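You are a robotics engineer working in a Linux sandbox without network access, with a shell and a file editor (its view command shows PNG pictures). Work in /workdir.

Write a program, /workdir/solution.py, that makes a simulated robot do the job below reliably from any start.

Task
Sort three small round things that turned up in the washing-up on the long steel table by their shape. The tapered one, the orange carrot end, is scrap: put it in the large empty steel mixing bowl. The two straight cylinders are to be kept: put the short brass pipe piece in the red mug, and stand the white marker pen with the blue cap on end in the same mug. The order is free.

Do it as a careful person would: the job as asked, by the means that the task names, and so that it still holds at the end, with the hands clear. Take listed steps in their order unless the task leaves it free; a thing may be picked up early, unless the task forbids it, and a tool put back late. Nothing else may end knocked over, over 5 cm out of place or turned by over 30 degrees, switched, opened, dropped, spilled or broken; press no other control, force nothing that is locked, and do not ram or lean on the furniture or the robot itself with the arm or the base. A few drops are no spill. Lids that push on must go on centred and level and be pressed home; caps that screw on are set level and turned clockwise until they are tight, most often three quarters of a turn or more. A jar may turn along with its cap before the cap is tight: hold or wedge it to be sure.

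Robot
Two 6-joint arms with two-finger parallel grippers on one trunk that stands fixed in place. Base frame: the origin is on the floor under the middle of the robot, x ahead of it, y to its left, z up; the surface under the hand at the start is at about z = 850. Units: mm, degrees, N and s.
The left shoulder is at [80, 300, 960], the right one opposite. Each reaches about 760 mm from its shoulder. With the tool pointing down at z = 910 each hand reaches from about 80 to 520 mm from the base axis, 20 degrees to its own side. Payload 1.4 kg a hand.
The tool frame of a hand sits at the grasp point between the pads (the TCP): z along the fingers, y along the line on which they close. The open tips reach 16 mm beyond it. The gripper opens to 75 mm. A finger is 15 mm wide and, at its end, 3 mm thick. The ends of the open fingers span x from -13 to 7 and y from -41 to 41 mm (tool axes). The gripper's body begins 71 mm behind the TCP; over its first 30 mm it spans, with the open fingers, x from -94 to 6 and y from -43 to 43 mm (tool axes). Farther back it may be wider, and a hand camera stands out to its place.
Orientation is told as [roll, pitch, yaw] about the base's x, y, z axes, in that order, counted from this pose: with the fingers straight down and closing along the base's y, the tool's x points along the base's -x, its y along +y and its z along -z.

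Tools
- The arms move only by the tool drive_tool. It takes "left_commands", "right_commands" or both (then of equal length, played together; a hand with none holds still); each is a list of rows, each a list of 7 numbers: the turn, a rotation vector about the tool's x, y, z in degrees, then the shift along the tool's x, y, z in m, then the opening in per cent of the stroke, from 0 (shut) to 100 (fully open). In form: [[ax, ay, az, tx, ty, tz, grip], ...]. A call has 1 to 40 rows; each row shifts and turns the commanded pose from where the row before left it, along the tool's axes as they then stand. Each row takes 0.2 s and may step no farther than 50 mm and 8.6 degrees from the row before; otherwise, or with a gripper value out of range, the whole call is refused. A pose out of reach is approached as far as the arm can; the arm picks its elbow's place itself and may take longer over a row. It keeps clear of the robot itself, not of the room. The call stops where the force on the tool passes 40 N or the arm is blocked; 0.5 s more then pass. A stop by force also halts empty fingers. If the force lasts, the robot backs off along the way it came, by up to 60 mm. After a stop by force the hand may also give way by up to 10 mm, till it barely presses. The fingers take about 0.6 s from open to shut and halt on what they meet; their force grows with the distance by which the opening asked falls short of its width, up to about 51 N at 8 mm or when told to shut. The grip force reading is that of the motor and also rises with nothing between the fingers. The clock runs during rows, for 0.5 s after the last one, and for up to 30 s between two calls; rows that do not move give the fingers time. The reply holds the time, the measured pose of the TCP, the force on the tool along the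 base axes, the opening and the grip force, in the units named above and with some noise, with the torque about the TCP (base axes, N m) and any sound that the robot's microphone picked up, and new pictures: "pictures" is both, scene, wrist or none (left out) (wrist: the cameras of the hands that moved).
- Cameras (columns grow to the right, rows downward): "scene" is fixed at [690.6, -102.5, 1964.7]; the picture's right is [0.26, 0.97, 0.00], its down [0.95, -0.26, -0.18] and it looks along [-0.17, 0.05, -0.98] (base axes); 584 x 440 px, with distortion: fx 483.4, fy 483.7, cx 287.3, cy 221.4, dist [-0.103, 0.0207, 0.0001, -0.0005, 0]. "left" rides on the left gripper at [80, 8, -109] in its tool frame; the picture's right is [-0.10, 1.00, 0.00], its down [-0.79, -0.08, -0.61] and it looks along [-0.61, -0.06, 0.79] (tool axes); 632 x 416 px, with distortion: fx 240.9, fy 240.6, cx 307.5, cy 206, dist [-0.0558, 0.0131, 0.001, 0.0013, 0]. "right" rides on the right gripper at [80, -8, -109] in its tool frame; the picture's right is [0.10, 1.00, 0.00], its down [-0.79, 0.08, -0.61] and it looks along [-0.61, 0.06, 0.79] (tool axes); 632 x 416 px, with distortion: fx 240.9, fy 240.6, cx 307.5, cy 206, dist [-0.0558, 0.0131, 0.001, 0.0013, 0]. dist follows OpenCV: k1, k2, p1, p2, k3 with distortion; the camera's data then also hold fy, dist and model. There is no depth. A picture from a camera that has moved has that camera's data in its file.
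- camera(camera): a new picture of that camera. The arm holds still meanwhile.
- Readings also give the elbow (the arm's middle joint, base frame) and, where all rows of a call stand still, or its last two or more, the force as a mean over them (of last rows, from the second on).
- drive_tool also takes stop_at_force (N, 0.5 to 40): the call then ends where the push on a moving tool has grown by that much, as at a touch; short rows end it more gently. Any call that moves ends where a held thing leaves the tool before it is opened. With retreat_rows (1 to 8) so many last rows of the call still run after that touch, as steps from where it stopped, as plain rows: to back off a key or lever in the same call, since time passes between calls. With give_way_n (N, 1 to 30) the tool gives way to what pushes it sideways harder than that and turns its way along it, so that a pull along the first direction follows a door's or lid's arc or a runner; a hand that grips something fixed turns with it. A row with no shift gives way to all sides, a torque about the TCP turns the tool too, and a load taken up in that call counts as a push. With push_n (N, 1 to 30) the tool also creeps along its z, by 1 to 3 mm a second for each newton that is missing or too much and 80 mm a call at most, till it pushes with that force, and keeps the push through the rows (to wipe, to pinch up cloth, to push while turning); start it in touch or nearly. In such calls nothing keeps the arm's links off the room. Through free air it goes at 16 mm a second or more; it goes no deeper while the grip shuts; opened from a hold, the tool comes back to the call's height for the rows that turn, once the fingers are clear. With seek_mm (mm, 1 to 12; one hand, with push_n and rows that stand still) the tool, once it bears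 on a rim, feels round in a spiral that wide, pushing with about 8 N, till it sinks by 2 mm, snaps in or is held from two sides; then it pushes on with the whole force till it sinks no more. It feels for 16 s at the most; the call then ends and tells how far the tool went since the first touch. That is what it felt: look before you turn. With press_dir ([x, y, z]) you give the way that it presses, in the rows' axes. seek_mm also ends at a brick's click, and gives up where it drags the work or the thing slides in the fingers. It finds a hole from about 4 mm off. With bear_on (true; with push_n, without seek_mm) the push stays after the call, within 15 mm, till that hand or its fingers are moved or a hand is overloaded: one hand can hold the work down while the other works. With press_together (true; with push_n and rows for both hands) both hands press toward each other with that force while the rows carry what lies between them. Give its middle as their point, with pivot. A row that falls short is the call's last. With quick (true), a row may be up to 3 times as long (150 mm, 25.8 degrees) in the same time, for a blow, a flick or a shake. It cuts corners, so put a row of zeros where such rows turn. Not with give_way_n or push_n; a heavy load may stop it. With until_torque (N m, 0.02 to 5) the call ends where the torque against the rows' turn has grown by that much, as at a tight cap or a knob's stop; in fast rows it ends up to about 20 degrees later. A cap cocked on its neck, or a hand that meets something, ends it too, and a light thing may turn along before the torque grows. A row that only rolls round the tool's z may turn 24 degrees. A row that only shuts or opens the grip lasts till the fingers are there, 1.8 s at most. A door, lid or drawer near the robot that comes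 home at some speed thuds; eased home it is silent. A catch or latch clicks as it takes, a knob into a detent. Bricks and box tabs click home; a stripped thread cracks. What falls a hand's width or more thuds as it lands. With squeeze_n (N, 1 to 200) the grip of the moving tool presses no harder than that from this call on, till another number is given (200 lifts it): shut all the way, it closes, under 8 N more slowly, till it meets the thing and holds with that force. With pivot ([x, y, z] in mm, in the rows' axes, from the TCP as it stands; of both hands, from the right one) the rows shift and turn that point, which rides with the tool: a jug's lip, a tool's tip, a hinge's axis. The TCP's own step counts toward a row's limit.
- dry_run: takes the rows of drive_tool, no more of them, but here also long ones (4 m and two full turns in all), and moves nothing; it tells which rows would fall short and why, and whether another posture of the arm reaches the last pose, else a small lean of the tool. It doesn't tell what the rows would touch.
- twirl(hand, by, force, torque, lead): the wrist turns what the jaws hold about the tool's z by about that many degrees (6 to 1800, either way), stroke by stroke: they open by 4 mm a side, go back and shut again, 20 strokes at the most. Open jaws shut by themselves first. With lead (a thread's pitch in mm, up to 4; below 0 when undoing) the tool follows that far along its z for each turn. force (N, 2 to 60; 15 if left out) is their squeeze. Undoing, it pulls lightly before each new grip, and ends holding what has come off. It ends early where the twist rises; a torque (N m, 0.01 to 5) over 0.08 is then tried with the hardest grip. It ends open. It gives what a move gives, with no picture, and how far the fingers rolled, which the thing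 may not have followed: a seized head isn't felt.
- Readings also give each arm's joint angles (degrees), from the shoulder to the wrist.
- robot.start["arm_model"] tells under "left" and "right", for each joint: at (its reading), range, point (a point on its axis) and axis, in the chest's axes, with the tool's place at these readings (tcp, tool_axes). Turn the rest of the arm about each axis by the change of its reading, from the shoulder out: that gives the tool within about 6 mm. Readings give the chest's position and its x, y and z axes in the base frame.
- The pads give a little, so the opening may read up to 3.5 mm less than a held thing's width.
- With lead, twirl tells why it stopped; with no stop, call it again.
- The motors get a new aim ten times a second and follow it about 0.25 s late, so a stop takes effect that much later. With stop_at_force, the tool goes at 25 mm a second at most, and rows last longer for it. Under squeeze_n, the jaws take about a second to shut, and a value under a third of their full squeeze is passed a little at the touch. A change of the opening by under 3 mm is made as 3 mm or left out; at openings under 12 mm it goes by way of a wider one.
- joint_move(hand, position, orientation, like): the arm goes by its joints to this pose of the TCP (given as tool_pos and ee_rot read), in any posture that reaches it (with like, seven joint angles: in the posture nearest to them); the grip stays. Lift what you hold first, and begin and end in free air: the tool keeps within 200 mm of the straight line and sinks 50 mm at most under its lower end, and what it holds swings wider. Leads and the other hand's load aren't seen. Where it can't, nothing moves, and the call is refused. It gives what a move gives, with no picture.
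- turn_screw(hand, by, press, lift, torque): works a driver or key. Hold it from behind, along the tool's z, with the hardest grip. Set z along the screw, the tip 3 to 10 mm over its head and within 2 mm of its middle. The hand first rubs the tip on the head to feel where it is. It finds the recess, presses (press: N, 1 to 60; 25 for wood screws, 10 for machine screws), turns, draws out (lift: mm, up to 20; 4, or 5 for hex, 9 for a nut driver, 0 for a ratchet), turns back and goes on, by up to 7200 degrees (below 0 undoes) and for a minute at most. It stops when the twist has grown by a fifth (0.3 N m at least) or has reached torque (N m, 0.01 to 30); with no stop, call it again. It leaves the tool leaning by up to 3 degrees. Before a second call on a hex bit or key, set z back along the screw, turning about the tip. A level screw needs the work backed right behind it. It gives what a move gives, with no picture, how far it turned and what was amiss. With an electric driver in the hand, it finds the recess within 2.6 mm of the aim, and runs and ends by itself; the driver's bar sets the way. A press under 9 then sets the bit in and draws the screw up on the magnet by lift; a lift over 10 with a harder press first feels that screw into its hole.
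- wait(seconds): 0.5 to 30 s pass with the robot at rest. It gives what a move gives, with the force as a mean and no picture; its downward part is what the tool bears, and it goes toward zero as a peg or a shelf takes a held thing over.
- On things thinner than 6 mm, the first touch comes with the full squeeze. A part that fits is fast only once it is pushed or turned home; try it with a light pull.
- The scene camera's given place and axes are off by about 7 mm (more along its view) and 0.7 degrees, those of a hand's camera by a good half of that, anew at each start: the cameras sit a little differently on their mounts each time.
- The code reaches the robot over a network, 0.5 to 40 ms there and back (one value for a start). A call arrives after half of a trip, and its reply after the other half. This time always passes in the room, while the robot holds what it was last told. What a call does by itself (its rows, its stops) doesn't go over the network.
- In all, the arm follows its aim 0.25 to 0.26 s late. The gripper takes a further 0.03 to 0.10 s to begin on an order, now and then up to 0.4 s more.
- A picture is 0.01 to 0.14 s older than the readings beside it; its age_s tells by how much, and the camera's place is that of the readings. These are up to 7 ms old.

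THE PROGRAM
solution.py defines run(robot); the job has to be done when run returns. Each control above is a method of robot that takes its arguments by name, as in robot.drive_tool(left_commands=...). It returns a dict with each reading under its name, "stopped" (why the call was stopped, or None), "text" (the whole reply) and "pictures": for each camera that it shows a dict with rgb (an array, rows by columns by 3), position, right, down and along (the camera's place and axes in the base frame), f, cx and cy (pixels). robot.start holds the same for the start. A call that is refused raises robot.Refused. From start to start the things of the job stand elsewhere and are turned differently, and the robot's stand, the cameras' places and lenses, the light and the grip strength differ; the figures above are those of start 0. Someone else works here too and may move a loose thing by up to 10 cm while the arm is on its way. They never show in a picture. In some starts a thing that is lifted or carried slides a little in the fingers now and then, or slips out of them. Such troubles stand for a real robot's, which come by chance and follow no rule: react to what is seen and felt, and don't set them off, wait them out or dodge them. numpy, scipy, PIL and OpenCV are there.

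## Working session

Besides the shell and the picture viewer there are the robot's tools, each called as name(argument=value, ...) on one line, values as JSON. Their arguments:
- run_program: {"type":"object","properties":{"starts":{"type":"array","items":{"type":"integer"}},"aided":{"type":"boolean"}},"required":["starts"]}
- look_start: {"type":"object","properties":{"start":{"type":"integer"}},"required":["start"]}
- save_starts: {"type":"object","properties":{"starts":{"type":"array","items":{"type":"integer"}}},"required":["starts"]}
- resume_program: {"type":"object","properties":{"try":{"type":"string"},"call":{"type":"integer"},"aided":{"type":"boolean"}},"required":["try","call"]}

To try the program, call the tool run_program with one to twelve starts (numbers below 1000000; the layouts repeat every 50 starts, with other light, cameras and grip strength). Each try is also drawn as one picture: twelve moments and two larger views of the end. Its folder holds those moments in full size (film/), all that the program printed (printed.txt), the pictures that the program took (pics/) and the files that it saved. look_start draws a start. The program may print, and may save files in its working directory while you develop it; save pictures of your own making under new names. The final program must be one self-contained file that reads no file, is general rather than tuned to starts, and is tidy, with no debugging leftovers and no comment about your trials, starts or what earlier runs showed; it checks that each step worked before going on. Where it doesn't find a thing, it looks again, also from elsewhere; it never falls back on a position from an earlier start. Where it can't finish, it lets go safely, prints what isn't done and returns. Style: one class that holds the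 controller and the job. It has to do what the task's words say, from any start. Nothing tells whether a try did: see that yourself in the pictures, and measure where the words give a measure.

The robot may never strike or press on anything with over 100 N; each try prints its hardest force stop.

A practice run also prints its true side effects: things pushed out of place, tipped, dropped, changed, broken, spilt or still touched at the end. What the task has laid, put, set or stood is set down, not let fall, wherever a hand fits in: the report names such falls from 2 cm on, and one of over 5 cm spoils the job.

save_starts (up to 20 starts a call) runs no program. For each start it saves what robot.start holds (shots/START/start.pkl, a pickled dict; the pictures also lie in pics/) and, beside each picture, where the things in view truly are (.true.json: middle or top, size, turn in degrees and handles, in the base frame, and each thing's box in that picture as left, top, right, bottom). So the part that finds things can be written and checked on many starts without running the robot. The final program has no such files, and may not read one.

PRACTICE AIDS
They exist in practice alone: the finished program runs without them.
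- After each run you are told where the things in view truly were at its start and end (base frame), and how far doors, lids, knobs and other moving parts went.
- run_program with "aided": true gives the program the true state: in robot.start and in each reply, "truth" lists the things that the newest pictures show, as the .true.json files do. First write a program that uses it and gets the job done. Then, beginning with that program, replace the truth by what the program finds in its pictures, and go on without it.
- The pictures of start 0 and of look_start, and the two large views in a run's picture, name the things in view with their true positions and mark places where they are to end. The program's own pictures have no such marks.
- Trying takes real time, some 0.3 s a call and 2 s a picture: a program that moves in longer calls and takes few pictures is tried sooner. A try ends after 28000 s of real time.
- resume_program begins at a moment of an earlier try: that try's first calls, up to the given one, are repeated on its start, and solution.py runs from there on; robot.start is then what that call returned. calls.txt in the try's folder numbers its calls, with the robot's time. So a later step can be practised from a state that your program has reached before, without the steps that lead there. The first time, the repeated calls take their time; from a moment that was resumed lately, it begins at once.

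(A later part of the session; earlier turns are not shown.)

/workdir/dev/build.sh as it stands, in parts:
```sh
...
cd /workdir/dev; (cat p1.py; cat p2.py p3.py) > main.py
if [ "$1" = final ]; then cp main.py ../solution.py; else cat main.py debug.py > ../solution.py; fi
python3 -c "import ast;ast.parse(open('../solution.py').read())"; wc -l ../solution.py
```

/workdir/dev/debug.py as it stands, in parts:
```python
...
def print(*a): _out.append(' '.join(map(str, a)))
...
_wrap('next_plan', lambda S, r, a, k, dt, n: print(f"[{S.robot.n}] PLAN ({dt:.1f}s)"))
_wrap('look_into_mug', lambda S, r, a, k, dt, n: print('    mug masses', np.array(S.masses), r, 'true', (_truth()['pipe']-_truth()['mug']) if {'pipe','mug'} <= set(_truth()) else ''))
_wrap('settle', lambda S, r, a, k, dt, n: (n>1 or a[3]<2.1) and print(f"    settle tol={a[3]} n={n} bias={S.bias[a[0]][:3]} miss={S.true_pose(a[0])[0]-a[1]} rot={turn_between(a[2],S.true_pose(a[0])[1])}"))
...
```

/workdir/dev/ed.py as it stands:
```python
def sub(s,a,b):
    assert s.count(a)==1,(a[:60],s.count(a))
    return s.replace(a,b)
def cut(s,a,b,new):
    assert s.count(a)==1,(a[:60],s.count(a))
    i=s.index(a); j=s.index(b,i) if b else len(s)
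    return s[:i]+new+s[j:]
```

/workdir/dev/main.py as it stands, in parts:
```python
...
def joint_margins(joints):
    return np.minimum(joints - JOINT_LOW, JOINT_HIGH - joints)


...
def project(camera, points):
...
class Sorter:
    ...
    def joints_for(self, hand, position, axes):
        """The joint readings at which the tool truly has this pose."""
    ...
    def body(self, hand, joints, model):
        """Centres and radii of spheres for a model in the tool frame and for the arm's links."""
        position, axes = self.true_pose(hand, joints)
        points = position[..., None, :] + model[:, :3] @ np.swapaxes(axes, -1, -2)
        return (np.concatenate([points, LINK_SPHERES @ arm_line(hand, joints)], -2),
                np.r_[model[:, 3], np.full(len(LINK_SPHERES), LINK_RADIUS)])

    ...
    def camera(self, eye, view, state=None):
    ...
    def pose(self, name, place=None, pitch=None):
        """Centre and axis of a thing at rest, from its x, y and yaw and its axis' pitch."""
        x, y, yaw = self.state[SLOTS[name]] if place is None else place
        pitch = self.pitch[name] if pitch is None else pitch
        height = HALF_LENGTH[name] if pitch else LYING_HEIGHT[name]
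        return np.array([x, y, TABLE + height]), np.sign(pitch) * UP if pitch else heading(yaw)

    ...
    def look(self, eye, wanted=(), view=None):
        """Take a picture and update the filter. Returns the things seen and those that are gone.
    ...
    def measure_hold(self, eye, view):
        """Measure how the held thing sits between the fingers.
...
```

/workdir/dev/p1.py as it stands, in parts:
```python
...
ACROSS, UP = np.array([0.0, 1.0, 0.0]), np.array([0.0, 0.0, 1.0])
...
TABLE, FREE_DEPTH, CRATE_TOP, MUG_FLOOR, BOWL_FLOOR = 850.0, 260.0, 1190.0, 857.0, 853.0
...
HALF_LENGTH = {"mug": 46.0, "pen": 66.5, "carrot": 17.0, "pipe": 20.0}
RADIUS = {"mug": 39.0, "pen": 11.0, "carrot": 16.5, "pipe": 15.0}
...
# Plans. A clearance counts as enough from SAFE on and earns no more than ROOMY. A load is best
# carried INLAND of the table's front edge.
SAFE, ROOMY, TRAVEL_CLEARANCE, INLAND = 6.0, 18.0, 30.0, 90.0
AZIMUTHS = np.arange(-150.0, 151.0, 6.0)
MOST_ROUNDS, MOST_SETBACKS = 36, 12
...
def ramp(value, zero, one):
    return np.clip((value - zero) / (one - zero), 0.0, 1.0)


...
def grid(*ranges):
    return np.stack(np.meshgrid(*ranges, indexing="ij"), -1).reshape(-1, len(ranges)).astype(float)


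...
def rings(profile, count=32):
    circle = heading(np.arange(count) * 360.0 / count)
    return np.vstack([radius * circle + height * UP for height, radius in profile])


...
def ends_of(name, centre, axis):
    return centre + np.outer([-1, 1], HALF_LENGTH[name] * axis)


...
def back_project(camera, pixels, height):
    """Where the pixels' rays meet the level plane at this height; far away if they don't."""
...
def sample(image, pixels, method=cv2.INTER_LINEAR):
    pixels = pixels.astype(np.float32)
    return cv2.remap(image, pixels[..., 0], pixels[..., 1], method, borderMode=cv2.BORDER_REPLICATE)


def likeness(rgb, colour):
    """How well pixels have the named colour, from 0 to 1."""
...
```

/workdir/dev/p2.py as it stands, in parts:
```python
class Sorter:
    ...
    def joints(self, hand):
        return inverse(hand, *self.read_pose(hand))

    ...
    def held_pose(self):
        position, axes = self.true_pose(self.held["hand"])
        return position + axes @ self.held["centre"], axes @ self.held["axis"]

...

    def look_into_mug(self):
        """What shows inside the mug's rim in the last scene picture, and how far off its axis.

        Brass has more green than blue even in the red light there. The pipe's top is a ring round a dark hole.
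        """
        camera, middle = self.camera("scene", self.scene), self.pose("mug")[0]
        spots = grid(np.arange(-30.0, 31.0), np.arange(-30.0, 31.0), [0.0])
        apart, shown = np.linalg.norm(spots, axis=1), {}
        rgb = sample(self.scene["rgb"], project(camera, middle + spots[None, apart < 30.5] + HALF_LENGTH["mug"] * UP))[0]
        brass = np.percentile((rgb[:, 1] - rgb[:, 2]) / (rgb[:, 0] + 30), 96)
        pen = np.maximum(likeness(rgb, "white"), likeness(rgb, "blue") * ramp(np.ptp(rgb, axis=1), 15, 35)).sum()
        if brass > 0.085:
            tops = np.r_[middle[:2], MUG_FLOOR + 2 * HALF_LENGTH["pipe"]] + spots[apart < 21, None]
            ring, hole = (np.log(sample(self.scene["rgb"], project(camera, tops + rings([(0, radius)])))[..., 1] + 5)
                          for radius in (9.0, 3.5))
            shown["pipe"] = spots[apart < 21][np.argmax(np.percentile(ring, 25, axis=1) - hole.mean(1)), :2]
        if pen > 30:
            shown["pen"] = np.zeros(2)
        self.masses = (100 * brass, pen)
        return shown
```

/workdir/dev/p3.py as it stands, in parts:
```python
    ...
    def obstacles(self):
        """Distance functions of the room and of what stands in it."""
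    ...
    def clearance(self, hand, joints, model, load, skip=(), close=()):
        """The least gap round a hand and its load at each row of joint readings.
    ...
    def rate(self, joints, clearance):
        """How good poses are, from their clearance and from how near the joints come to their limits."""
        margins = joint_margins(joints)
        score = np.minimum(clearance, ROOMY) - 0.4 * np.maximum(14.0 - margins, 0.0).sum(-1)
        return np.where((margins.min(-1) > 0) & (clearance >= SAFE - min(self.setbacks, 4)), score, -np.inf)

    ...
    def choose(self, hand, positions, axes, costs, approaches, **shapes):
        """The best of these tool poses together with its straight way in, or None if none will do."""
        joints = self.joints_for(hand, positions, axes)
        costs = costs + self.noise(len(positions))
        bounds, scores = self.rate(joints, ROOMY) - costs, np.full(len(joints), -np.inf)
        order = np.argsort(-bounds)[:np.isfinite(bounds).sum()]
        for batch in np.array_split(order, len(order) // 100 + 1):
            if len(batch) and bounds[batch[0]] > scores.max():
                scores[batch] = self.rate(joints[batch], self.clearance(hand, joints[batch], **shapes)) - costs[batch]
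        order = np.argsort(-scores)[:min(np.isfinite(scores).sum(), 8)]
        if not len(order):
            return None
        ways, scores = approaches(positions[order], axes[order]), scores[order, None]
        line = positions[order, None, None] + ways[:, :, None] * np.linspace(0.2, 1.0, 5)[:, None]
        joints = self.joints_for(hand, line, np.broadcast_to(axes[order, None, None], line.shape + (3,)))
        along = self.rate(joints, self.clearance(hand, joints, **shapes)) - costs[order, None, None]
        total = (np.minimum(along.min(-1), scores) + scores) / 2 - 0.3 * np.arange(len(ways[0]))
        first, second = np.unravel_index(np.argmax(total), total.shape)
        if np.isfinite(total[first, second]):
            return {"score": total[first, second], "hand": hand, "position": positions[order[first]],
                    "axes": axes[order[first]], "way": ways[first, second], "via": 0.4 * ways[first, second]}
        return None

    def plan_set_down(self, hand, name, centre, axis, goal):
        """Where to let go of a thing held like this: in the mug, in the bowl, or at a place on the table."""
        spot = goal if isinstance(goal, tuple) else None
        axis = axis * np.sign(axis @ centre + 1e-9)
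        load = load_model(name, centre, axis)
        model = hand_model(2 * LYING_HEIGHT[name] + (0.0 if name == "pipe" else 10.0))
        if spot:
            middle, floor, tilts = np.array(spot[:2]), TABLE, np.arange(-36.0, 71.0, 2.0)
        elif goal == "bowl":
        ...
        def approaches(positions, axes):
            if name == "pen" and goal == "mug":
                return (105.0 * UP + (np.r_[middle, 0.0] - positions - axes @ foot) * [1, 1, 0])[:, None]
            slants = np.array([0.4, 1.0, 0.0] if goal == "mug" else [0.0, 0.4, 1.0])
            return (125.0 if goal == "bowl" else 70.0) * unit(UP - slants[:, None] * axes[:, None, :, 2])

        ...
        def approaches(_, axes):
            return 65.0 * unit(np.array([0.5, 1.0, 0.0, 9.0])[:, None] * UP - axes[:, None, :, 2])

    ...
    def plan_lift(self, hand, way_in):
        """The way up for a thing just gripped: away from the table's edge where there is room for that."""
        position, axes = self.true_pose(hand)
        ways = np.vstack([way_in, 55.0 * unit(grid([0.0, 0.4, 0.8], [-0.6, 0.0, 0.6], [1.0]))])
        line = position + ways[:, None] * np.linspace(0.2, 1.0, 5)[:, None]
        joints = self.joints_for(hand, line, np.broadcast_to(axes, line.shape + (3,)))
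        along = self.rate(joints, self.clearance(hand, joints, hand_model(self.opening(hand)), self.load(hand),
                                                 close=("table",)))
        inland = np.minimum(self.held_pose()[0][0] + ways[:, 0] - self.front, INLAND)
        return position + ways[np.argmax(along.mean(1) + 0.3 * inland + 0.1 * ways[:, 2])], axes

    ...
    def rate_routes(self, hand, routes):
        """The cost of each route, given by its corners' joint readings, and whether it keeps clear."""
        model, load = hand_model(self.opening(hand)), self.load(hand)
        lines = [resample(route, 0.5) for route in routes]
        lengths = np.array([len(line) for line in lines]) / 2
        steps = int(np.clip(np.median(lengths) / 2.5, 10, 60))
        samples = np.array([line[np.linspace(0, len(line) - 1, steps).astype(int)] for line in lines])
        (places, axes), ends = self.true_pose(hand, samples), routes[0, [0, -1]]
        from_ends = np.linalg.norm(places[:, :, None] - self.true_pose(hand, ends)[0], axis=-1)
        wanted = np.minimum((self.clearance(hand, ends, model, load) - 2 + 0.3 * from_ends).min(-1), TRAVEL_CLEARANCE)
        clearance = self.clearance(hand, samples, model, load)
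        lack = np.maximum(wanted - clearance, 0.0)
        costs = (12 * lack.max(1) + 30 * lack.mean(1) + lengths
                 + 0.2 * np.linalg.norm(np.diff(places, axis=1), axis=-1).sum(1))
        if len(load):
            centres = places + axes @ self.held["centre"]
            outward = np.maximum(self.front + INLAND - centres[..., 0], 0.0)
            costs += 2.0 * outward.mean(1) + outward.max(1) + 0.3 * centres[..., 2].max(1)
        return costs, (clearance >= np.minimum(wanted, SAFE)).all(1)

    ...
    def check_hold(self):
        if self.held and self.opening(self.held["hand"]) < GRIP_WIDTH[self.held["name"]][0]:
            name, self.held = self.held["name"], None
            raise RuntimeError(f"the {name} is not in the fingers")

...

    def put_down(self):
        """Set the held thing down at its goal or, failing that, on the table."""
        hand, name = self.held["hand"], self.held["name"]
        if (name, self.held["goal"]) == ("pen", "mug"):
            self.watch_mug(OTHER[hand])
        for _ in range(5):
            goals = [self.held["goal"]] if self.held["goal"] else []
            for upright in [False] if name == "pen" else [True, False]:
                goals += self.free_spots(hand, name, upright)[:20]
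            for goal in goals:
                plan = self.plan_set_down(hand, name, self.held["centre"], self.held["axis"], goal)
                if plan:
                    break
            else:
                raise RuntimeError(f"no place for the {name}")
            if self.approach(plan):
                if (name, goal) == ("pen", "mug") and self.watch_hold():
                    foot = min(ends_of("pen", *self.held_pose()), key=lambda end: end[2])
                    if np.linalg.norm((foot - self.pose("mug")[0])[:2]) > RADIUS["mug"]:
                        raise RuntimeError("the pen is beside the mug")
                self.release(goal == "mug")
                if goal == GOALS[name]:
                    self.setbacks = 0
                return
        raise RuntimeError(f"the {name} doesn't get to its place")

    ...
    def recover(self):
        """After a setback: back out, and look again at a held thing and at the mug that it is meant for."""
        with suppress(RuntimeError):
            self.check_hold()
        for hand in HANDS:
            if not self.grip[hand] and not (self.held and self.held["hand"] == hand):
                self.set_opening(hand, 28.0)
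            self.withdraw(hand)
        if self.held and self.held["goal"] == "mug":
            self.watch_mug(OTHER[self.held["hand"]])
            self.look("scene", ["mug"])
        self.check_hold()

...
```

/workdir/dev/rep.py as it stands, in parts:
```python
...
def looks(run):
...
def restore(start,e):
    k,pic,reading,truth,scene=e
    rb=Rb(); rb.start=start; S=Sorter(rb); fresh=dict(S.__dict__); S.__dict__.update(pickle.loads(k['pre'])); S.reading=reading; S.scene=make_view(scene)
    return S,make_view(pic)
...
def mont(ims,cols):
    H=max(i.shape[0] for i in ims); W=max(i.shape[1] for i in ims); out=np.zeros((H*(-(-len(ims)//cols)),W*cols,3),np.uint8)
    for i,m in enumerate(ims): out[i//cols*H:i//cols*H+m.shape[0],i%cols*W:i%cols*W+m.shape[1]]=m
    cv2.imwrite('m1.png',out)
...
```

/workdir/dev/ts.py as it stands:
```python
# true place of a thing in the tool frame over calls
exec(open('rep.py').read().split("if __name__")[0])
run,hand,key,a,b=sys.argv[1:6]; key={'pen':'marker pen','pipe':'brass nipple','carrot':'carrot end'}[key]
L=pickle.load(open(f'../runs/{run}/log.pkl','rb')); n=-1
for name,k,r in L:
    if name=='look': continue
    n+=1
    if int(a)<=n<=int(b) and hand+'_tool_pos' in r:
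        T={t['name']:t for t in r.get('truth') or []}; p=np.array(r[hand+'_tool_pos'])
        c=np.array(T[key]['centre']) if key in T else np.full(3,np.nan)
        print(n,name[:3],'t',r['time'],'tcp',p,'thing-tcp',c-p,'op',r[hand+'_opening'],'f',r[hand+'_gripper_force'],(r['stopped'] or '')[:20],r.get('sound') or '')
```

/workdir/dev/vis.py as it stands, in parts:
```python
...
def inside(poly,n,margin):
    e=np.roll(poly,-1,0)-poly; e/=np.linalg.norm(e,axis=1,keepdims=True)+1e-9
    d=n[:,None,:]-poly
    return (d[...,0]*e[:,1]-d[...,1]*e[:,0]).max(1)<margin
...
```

```bash
cd /workdir/runs; sed -n 40,52p 017_start24/out.txt | cut -c1-170; grep "mug masses" 017_start24/out.txt | tail -5; sed -n 123,148p 017_start24/out.txt | grep -vE "look|route" | cut -c1-150; echo; sed -n 141,151p 017_start27/out.txt | grep -vE "look right|route" | cut -c1-190; echo;  sed -n 107,113p 017_start0/out.txt | grep -vE "look right|route"| cut -c1-190; grep -n APPROACH 017_start1/out.txt | cut -c1-170
```

```text
[66] APPROACH left mug-> sc=-5.7 p=[605.7  71.8 923.2] az=-30 tilt=40 way=[-11.7   6.8  68.7] q=[-22.  50.  53.  38.  -5.   6.] op=None
    route left n=15 clear=[21. 22. 24. 25. 27. 28. 30. 31. 33. 35. 37. 32. 28. 27. 25.] (0.3s)
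[70] t=154 look left gone=[] carrot[-0.9  1.6] mug[-1.8  2.6] | held c=[12.   0.4 17.6] ax=[-74.3  -0.1 -67. ] sup=0.71 op=21.8 err=[-2.4  2.5  0.1] true=[597.  75. 964.]
[73] t=158 look left gone=[] carrot[-0.7  1.7] mug[-1.6  2.4] | held c=[12.   0.4 17.6] ax=[-74.3  -0.1 -67. ] sup=0.34 op=21.8 err=[-2.5  2.6  0.3] true=[606.  71. 931.]
    settle tol=2.0 n=0 bias=[ 1.4 -1.4  5.3] miss=[-0.2 -0.5  1.8] rot=[-0.3 -0.3 -0.1]
  -> True
[77] opening left 29 -> 28.8 f=0.0
    route left n=52 clear=[ 44.  61.  73.  92. 115. 141. 136.  94.  61.  45.  69.] (0.4s)
[85] t=184 look scene gone=[] carrot[-0.7  1.6] mug[-1.6  2.1] pen[-4.4  3.2] (0.2s)
    mug masses [20.4  0. ] {'pipe': array([  9., -18.])} true [ -7.2   5.1 -17. ]
[85] t=184 look scene gone=[] carrot[-0.7  1.5] mug[-1.4  1.9] pen[-4.4  3.1] (0.3s)
[85] PLAN (1.7s)
[86] opening right 55 -> 55.0 f=0.1
    mug masses [20.4  0. ] {'pipe': array([  9., -18.])} true [ -7.2   5.1 -17. ]
    mug masses [19.4  0. ] {'pipe': array([18., -7.])} true [ -7.2   5.1 -17. ]
    mug masses [19.1  0. ] {'pipe': array([-4., -6.])} true [ -7.2   5.1 -17. ]
    mug masses [19.6  0. ] {'pipe': array([ 15., -14.])} true [ -7.2   5.1 -17. ]
    mug masses [ 14.4 633.9] {'pipe': array([20.,  3.]), 'pen': array([0., 0.])} true [  7.8   1.1 -25. ]
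[211] APPROACH left mug-> sc=20.3 p=[582.7  90.  968.4] az=-72 tilt=72 way=[ 16.3 -14.7 105. ] q=[ -9.  37.  81.   7. -58.  31.] op=None
    SIDE c=[45.3 -1.6 14.1] ax=[-97.9  -0.8 -20.2] sup=0.96 foot=[ 0.7  6.6 99.2] relerr=[-2.1  0.2 -0.8] (0.0s)
    SIDE c=[45.3 -1.  15.9] ax=[-98.   -1.1 -19.9] sup=0.89 foot=[-17.9  13.5  53. ] relerr=[-2.1  1.4  0.1] (0.0s)
    settle tol=6.5 n=4 bias=[ -3.1   2.2 -14. ] miss=[ 0.6 -1.5  8.3] rot=[-0.6 -1.2 -0.3]
Setback: the left hand is held up
[236] opening right 75 -> 75.0 f=0.1
[240] opening right 75 -> 75.0 f=0.0
[242] APPROACH left mug-> sc=22.6 p=[587.3  70.8 970.7] az=-30 tilt=68 way=[ 22.   0. 105.] q=[-22.  27.  99. -13.  -8.   3.] op=None
    SIDE c=[44.9 -1.9 16.8] ax=[-98.8  -0.2 -15.3] sup=0.99 foot=[ -1.7   0.1 104.8] relerr=[-1.7 -1.  -0.6] (0.0s)
    SIDE c=[44.8 -1.9 14.8] ax=[-98.9  -0.5 -14.9] sup=0.92 foot=[-22.7   2.   51.6] relerr=[-0.8 -1.2  0.2] (0.0s)
Setback: the left hand is held up

[235] APPROACH left mug-> sc=19.5 p=[594.5   4.6 979.2] az=-24 tilt=60 way=[ 21.9   2.3 105. ] q=[-31.  37.  75.   9.   7.  -6.] op=None
[240] t=536 look left gone=[] | held c=[44.5 -0.9 34.1] ax=[86.6 -1.  50. ] sup=0.70 op=16.7 err=[-1.8  4.9 -5.1] true=[ 624.   -2. 1035.] (0.3s)
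    SIDE c=[41.1 -0.9 38.2] ax=[85.1 -1.  52.5] sup=0.91 foot=[  6.2  -2.7 107.3] relerr=[ 3.5  3.5 -4.2] (0.0s)
    settle tol=6.5 n=2 bias=[-1.1  0.8  3.6] miss=[1.2 0.1 1.2] rot=[-0.1 -0.2 -0.1]
[249] t=545 look left gone=[] mug[ 0.6 -1.4] | held c=[44.4 -0.9 39.6] ax=[85.2 -1.  52.4] sup=0.74 op=16.7 err=[ 1.2  1.  -8. ] true=[599.   3. 977.] (0.5s)
    SIDE c=[44.8 -1.  40.7] ax=[85.1 -1.  52.6] sup=0.79 foot=[-19.3   1.1  44.7] relerr=[ 1.2  2.1 -7.9] (1.9s)
  -> False
[250] APPROACH left None-> sc=16.2 p=[504.4 291.8 879.2] az=-98 tilt=-28 way=[ 0.  0. 70.] q=[-16.  45.  73.  66.  29.  79.] op=None

[189] APPROACH left mug-> sc=18.8 p=[628.7  -5.1 972.1] az=-36 tilt=68 way=[ 17.8 -12.9 105. ] q=[-25.  40.  77.  -4. -13.   1.] op=None
[193] t=414 look left gone=[] | held c=[46.3  0.8 24.5] ax=[95.   1.  31.1] sup=0.75 op=16.8 err=[-2.1  7.9 -2.4] true=[ 654.  -27. 1035.] (0.3s)
    SIDE c=[42.6  0.8 33.4] ax=[91.2  1.  41. ] sup=0.89 foot=[ 14.6  -9.  109.3] relerr=[ 2.9  3.7 -2.3] (0.0s)
  -> False
[194] APPROACH left None-> sc=14.5 p=[500.9 298.1 874. ] az=-98 tilt=-24 way=[ 0.  0. 70.] q=[-13.  42.  78.  63.  20.  81.] op=None
26:[42] APPROACH left pipe->mug sc=15.0 p=[486.4  76.1 893.1] az=-60 tilt=36 way=[-13.3  23.1  59.3] q=[-23.  28.  92.  27. -20.  29.] op=52.0
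35:[57] APPROACH left None-> sc=17.6 p=[501.7 377.8 891.2] az=-60 tilt=36 way=[ 0.  0. 70.] q=[ 19.  33.  82.  53. -35.  74.] op=None
47:[78] APPROACH left pipe->mug sc=15.0 p=[498.7 375.7 893.1] az=18 tilt=36 way=[-25.3  -8.2  59.3] q=[ 10.  17. 108.  16.   5.  -9.] op=52.0
56:[94] APPROACH left mug-> sc=-3.2 p=[585.2 146.  920.3] az=0 tilt=32 way=[-10.9   0.   69.1] q=[-18.  43.  60.  43.  10. -18.] op=None
69:[114] APPROACH right carrot->bowl sc=14.8 p=[595.8   9.8 872. ] az=-6 tilt=48 way=[-34.7   3.6  54.9] q=[ 36.  62.  44.  36. -31.  28.] op=46.0
79:[136] APPROACH right bowl-> sc=14.1 p=[ 601.4 -211.3  873.5] az=24 tilt=48 way=[  0.   0. 125.] q=[  7.  37.  91.   6.  12. -15.] op=None
91:[165] APPROACH left pen->[503.1 375.  -90.    0. ] sc=42.6 p=[555.5 266.7 869.8] az=-30 tilt=24 way=[-15.6   8.9  62.5] q=[ -2.  39.  76.  40. -11.  23.] op=42.0
100:[184] APPROACH left None-> sc=15.4 p=[500.  347.5 873.2] az=82 tilt=22 way=[ 0.  0. 70.] q=[  4.  36.  79.  57.  22. -80.] op=None
112:[204] APPROACH left pen->mug sc=16.6 p=[509.2 328.1 868.6] az=-94 tilt=-12 way=[-0.6 -9.  64.4] q=[-6. 40. 77. 60. 12. 86.] op=42.0
124:[224] APPROACH left mug-> sc=9.1 p=[555.5 142.7 968.6] az=-36 tilt=76 way=[ 20.1   8.9 105. ] q=[-10.  15. 122. -34. -25.   4.] op=None
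```

```bash
cd /workdir/dev; cat > tw.py <<'EOF'
exec(open('rep.py').read().split("if __name__")[0])
for run,i in (('017_start27',250),('017_start0',194)):
    start,E=looks(run); S,view=restore(start,E[i]); k=E[i][0]; S.look(k['eye'],k['wanted'],view); S.measure_hold(k['eye'],view)
    h=S.held; print(run,h['centre'],h['axis'],S.in_mug,S.plan_set_down('left','pen',h['centre'],h['axis'],'mug'))
    def spy(hand,positions,axes,costs,approaches,**sh):
        j=S.joints_for(hand,positions,axes); ok=joint_margins(j).min(1)>0; print(' poses',len(j),'reach',ok.sum())
        c=S.clearance(hand,j[ok],**sh); print(' best clearance',np.sort(c)[-5:])
        b=j[ok][np.argmax(c)]; pts,r=S.body(hand,b,np.vstack([sh['load'],sh['model']])); n=len(sh['load'])
        for key,g in S.obstacles().items(): d=g(pts)-r; print('  ',key,'load %.1f own %.1f'%(d[:n].min(),d[n:].min()))
    S.choose=spy; S.plan_set_down('left','pen',h['centre'],h['axis'],'mug')
ims=[]
for run,i in (('017_start24',85),('017_start27',77)):
    start,E=looks(run); i=min(k for k in E if k>=i and E[k][0]['eye']=='scene'); S,view=restore(start,E[i]); u=project(S.camera('scene',view),S.pose('mug')[0]); sc=8
    im=cv2.resize((255*(view['rgb']/255)**.6).astype(np.uint8)[...,::-1],None,fx=sc,fy=sc,interpolation=cv2.INTER_CUBIC); x,y=((u-25)*sc).astype(int); ims.append(im[y:y+50*sc,x:x+50*sc])
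mont(ims,2)
EOF
python3 tw.py; cat tq.py | head -30
```

```text
017_start27 [44.8 -1.  40.7] [ 0.9 -0.   0.5] {'pipe': array([14., -6.])} None
 poses 6120 reach 1242
 best clearance [41.6 42.  42.  42.  42. ]
   table load 7.0 own 53.0
   surroundings load 54.8 own 96.1
   bowl load 77.6 own 47.6
   mug load 2.6 own 22.5
   carrot load 252.1 own 237.0
   handle load 40.4 own 46.5
017_start0 [42.6  0.8 33.4] [0.9 0.  0.4] {'pipe': array([15., -6.])} None
 poses 6120 reach 1350
 best clearance [34.6 35.  35.9 36.8 36.8]
   table load 7.0 own 39.5
   surroundings load 23.1 own 37.4
   bowl load 93.6 own 87.2
   mug load 2.1 own 19.6
   carrot load 257.7 own 273.5
   handle load 40.8 own 38.8
# pipe in mug: release belief, scene estimate, truth
exec(open('rep.py').read().split("if __name__")[0])
import glob,os
ims=[]
for d in sorted(sum([glob.glob(f'../runs/{a}_start*') for a in sys.argv[1:]],[])):
    run=os.path.basename(d); start,E=looks(run)
    for i in E:
        if E[i][0]['eye']!='scene': continue
        S,view=restore(start,E[i]); T=E[i][3]
        if 'pipe' in S.in_mug and 'brass nipple' in T:
            S.scene=view; tm=np.array(T['mug']['centre'])-17*heading(float(T['mug']['yaw'])); t=(np.array(T['brass nipple']['centre'])-tm)[:2]
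            sh=S.look_into_mug(); print(run,i,'true',t,'release err',S.in_mug['pipe']-t,'scene err',sh.get('pipe',np.nan)-t)
            cam=S.camera('scene',view); m=S.pose('mug')[0]; u=project(cam,m+46*UP); sc=6; x,y=int(u[0])-20,int(u[1])-20
            im=cv2.resize(((view['rgb'][y:y+40,x:x+40]/255)**.6*255).astype(np.uint8)[...,::-1],None,fx=sc,fy=sc,interpolation=cv2.INTER_CUBIC)
            for p in project(cam,rings([(0,10.5)],12)+[m[0]+t[0],m[1]+t[1],897]): cv2.circle(im,tuple(((p-[x,y]+.5)*sc).astype(int)),1,(0,255,0),-1)
            cv2.putText(im,run,(2,14),0,.5,(0,255,255),1); ims.append(im)
            break
mont(ims,5)
```

View /workdir/dev/m1.png

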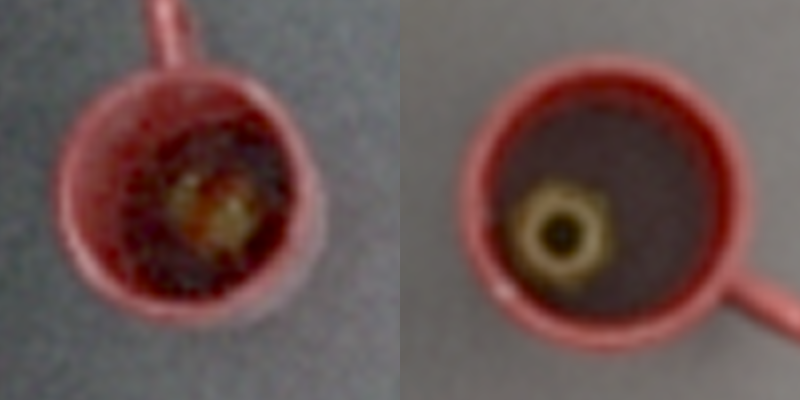

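```bash
cd /workdir/dev; cat > /tmp/e.py <<'EOF'
from ed import *
s=open('p3.py').read()
s=cut(s,"        bounds, scores = self.rate(joints, ROOMY) - costs,","    def plan_set_down","""        bounds, scores = self.rate(joints, ROOMY) - costs, np.full(len(joints), -np.inf)
        queue = np.argsort(-bounds)[:np.isfinite(bounds).sum()]
        for count in (8, 24, 72):
            while len(queue) and bounds[queue[0]] > scores.max():
                batch, queue = queue[:100], queue[100:]
                scores[batch] = self.rate(joints[batch], self.clearance(hand, joints[batch], **shapes)) - costs[batch]
            best = np.argsort(-scores)[:min(np.isfinite(scores).sum(), count)]
            if not len(best):
                break
            ways, at_end = approaches(positions[best], axes[best]), scores[best, None]
            line = positions[best, None, None] + ways[:, :, None] * np.linspace(0.2, 1.0, 5)[:, None]
            path = self.joints_for(hand, line, np.broadcast_to(axes[best, None, None], line.shape + (3,)))
            along = self.rate(path, self.clearance(hand, path, **shapes)) - costs[best, None, None]
            total = (np.minimum(along.min(-1), at_end) + at_end) / 2 - 0.3 * np.arange(len(ways[0]))
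            first, second = np.unravel_index(np.argmax(total), total.shape)
            if np.isfinite(total[first, second]):
                return {"score": total[first, second], "hand": hand, "position": positions[best[first]],
                        "axes": axes[best[first]], "way": ways[first, second], "via": 0.4 * ways[first, second]}
            scores[best] = -np.inf
        return None

""")
s=sub(s,"""            outward = np.maximum(self.front + INLAND - centres[..., 0], 0.0)
            costs += 2.0 * outward.mean(1) + outward.max(1) + 0.3 * centres[..., 2].max(1)
""","""            depth = centres[..., 0] - self.front
            astray = np.abs(depth - np.clip(depth, *LANE))
            costs += 2.0 * astray.mean(1) + astray.max(1) + 0.3 * centres[..., 2].max(1)
""")
s=sub(s,"self.front, INLAND)","self.front, LANE[0])")
s=sub(s,"""                    foot = min(ends_of("pen", *self.held_pose()), key=lambda end: end[2])
                    if np.linalg.norm((foot - self.pose("mug")[0])[:2]) > RADIUS["mug"]:
                        raise RuntimeError("the pen is beside the mug")
""","""                    if self.foot_in_mug() is None:
                        raise RuntimeError("the pen is beside the mug")
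""")
s=sub(s,"""    def put_down(self):
""",'''    def foot_in_mug(self):
        """Where the held pen's lower end is from the mug's axis, or None if it isn't inside."""
        foot = min(ends_of("pen", *self.held_pose()) - self.pose("mug")[0], key=lambda end: end[2])
        return foot[:2] if np.linalg.norm(foot[:2]) < RADIUS["mug"] and foot[2] < 20 else None

    def put_down(self):
''')
s=sub(s,'''        """After a setback: back out, and look again at a held thing and at the mug that it is meant for."""
        with suppress(RuntimeError):
            self.check_hold()
''','''        """After a setback: back out, and look again at a held thing and at the mug that it is meant for.

        A pen that got stuck inside the mug has met the pipe piece there.
        """
        with suppress(RuntimeError):
            self.check_hold()
        if self.held and self.held["name"] == "pen" and "pipe" in self.in_mug and "mug" in self.pitch:
            foot = self.foot_in_mug()
            self.in_mug["pipe"] = self.in_mug["pipe"] if foot is None else foot
''')
open('p3.py','w').write(s)
s=open('p1.py').read()
s=sub(s,"""# carried INLAND of the table's front edge.
SAFE, ROOMY, TRAVEL_CLEARANCE, INLAND = 6.0, 18.0, 30.0, 90.0
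""","""# carried over a LANE of the table, counted from its front edge, where it could be picked up again.
SAFE, ROOMY, TRAVEL_CLEARANCE, LANE = 6.0, 18.0, 30.0, (90.0, 130.0)
""")
open('p1.py','w').write(s)
s=open('p2.py').read()
s=cut(s,"    def look_into_mug(self):",None,'''    def look_into_mug(self):
        """What shows inside the mug's rim in the last scene picture, and how far off its axis.

        Brass has more green than blue even in the red light there. A standing pipe's top is a ring round a dark hole.
        """
        camera, middle = self.camera("scene", self.scene), self.pose("mug")[0]
        spots = grid(np.arange(-30.0, 31.0), np.arange(-30.0, 31.0), [0.0])
        apart, shown = np.linalg.norm(spots, axis=1), {}
        pixels = project(camera, middle + spots[apart < 30.5] + HALF_LENGTH["mug"] * UP)
        rgb = sample(self.scene["rgb"], pixels[None])[0]
        brass = (rgb[:, 1] - rgb[:, 2]) / (rgb[:, 0] + 30)
        pen = np.maximum(likeness(rgb, "white"), likeness(rgb, "blue") * ramp(np.ptp(rgb, axis=1), 15, 35)).sum()
        if np.percentile(brass, 96) > 0.085:
            tops = np.r_[middle[:2], MUG_FLOOR + 2 * HALF_LENGTH["pipe"]] + spots[apart < 21, None]
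            ring, hole = (np.log(sample(self.scene["rgb"], project(camera, tops + rings([(0, radius)])))[..., 1] + 5)
                          for radius in (9.0, 3.5))
            contrast = np.percentile(ring, 25, axis=1) - hole.mean(1)
            patch = back_project(camera, pixels[brass > np.percentile(brass, 92)].mean(0), MUG_FLOOR + 25.0)
            shown["pipe"] = (tops[np.argmax(contrast), 0] if contrast.max() > 0.15 else patch[0])[:2] - middle[:2]
            self.masses = (contrast.max(), *(patch[0] - middle)[:2], *(tops[np.argmax(contrast), 0] - middle)[:2])
        if pen > 30:
            shown["pen"] = np.zeros(2)
        return shown
''')
open('p2.py','w').write(s)
s=open('debug.py').read()
s=sub(s,"print('    mug masses', np.array(S.masses), r,","print('    mug masses', r,")
open('debug.py','w').write(s)
s=open('tq.py').read()
s=sub(s,"print(run,i,'true',t,'release err',S.in_mug['pipe']-t,'scene err',sh.get('pipe',np.nan)-t)","M=getattr(S,'masses',[0]*5); print(run,'c=%.2f'%M[0],'patch err',M[1:3]-t,'ring err',M[3:5]-t)")
open('tq.py','w').write(s)
EOF
PYTHONPATH=.:$PYTHONPATH python3 /tmp/e.py; ./build.sh; python3 tq.py 015 016 017 2>&1 | sort -k2 | cut -c1-90; python3 tw.py 2>&1 | grep start | cut -c1-140; python3 ts.py 017_start1 right carrot 126 137 | cut -c1-110
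```

```text
1598 ../solution.py
017_start24 c=0.50 patch err [ 4.7 -2.7] ring err [ 16.2 -23.1]
016_start23 c=0.74 patch err [7.9 1.2] ring err [-10.   3.]
017_start1 c=1.16 patch err [-1.   3.2] ring err [ 2.5 -1.4]
015_start18 c=1.28 patch err [-5.5 -1.4] ring err [ 1.3 -0. ]
015_start14 c=1.37 patch err [4.8 6.7] ring err [ 1.  -0.4]
015_start13 c=1.42 patch err [-5.  -2.2] ring err [ 1.8 -0.4]
017_start28 c=1.48 patch err [-6.9  1.5] ring err [ 1.3 -0.3]
016_start20 c=1.53 patch err [ 2.2 -1. ] ring err [2.8 0.9]
017_start0 c=1.53 patch err [-1.4 -2.7] ring err [ 1.3 -0.3]
017_start27 c=1.53 patch err [-3.   1.3] ring err [1.6 1. ]
016_start22 c=1.56 patch err [-1.1  1. ] ring err [2. 0.]
017_start12 c=1.62 patch err [-0.9  3.2] ring err [1.5 0.3]
015_start12 c=1.69 patch err [-0.9  3.4] ring err [ 2.5 -0.7]
015_start16 c=1.73 patch err [-0.9 -1. ] ring err [1.  0.8]
016_start21 c=1.73 patch err [-3.2 -3.9] ring err [ 0.9 -1.5]
016_start25 c=1.73 patch err [-5.   4.1] ring err [1.  0.1]
017_start29 c=1.76 patch err [-3.3 -0.3] ring err [ 1.7 -1.2]
017_start2 c=1.77 patch err [-1.2  1.4] ring err [ 1.7 -0.3]
015_start19 c=1.88 patch err [-3.3 -0.2] ring err [-0.  -0.6]
016_start26 c=1.92 patch err [-1.5  1.6] ring err [ 1.  -0.7]
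017_start27 [44.8 -1.  40.7] [ 0.9 -0.   0.5] {'pipe': array([14., -6.])} {'score': np.float64(17.051541219824887), 'hand': 'left', 'positio
017_start0 [42.6  0.8 33.4] [0.9 0.  0.4] {'pipe': array([15., -6.])} {'score': np.float64(14.679732707858733), 'hand': 'left', 'position': 
126 dri t 256.2 tcp [595.1  12.4 873.5] thing-tcp [ 2.9 -1.4 -6.5] op 45.9 f 0.0  
127 dri t 257.1 tcp [595.4  12.2 871.7] thing-tcp [ 2.6 -1.2 -4.7] op 45.9 f 0.1  
129 dri t 258.6 tcp [595.4  12.  872. ] thing-tcp [ 2.6 -1.  -5. ] op 45.9 f 0.0  
130 dri t 259.6 tcp [596.    8.8 869.8] thing-tcp [ 2.   2.2 -2.8] op 45.9 f 0.0  
131 dri t 261.5 tcp [598.4   1.2 870.3] thing-tcp [ 0.6  1.8 -3.3] op 31.8 f 7.4  
132 dri t 262.8 tcp [590.6  -0.1 870.9] thing-tcp [ 0.4  2.1 -3.9] op 31.8 f 7.8  
133 dri t 264.4 tcp [575.1  -1.6 884.1] thing-tcp [-0.1  1.6 -5.1] op 31.8 f 7.2  
134 dri t 265.7 tcp [576.   -0.6 915.6] thing-tcp [ 2.  -0.4 -3.6] op 31.8 f 7.3  
135 dri t 267.0 tcp [565.9  -0.1 927.6] thing-tcp [ 2.1 -0.9 -3.6] op 31.8 f 7.1  
137 dri t 276.4 tcp [ 576.4 -118.4 1050. ] thing-tcp [-0.4  2.4  0. ] op 31.8 f 7.7  
```

```bash
cd /workdir/dev; wc -l p1.py p2.py p3.py debug.py; cat build.sh
```

```text
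  429 p1.py
  420 p2.py
  680 p3.py
   69 debug.py
 1598 total
#!/bin/bash
cd /workdir/dev; (cat p1.py; cat p2.py p3.py) > main.py
if [ "$1" = final ]; then cp main.py ../solution.py; else cat main.py debug.py > ../solution.py; fi
python3 -c "import ast;ast.parse(open('../solution.py').read())"; wc -l ../solution.py
```

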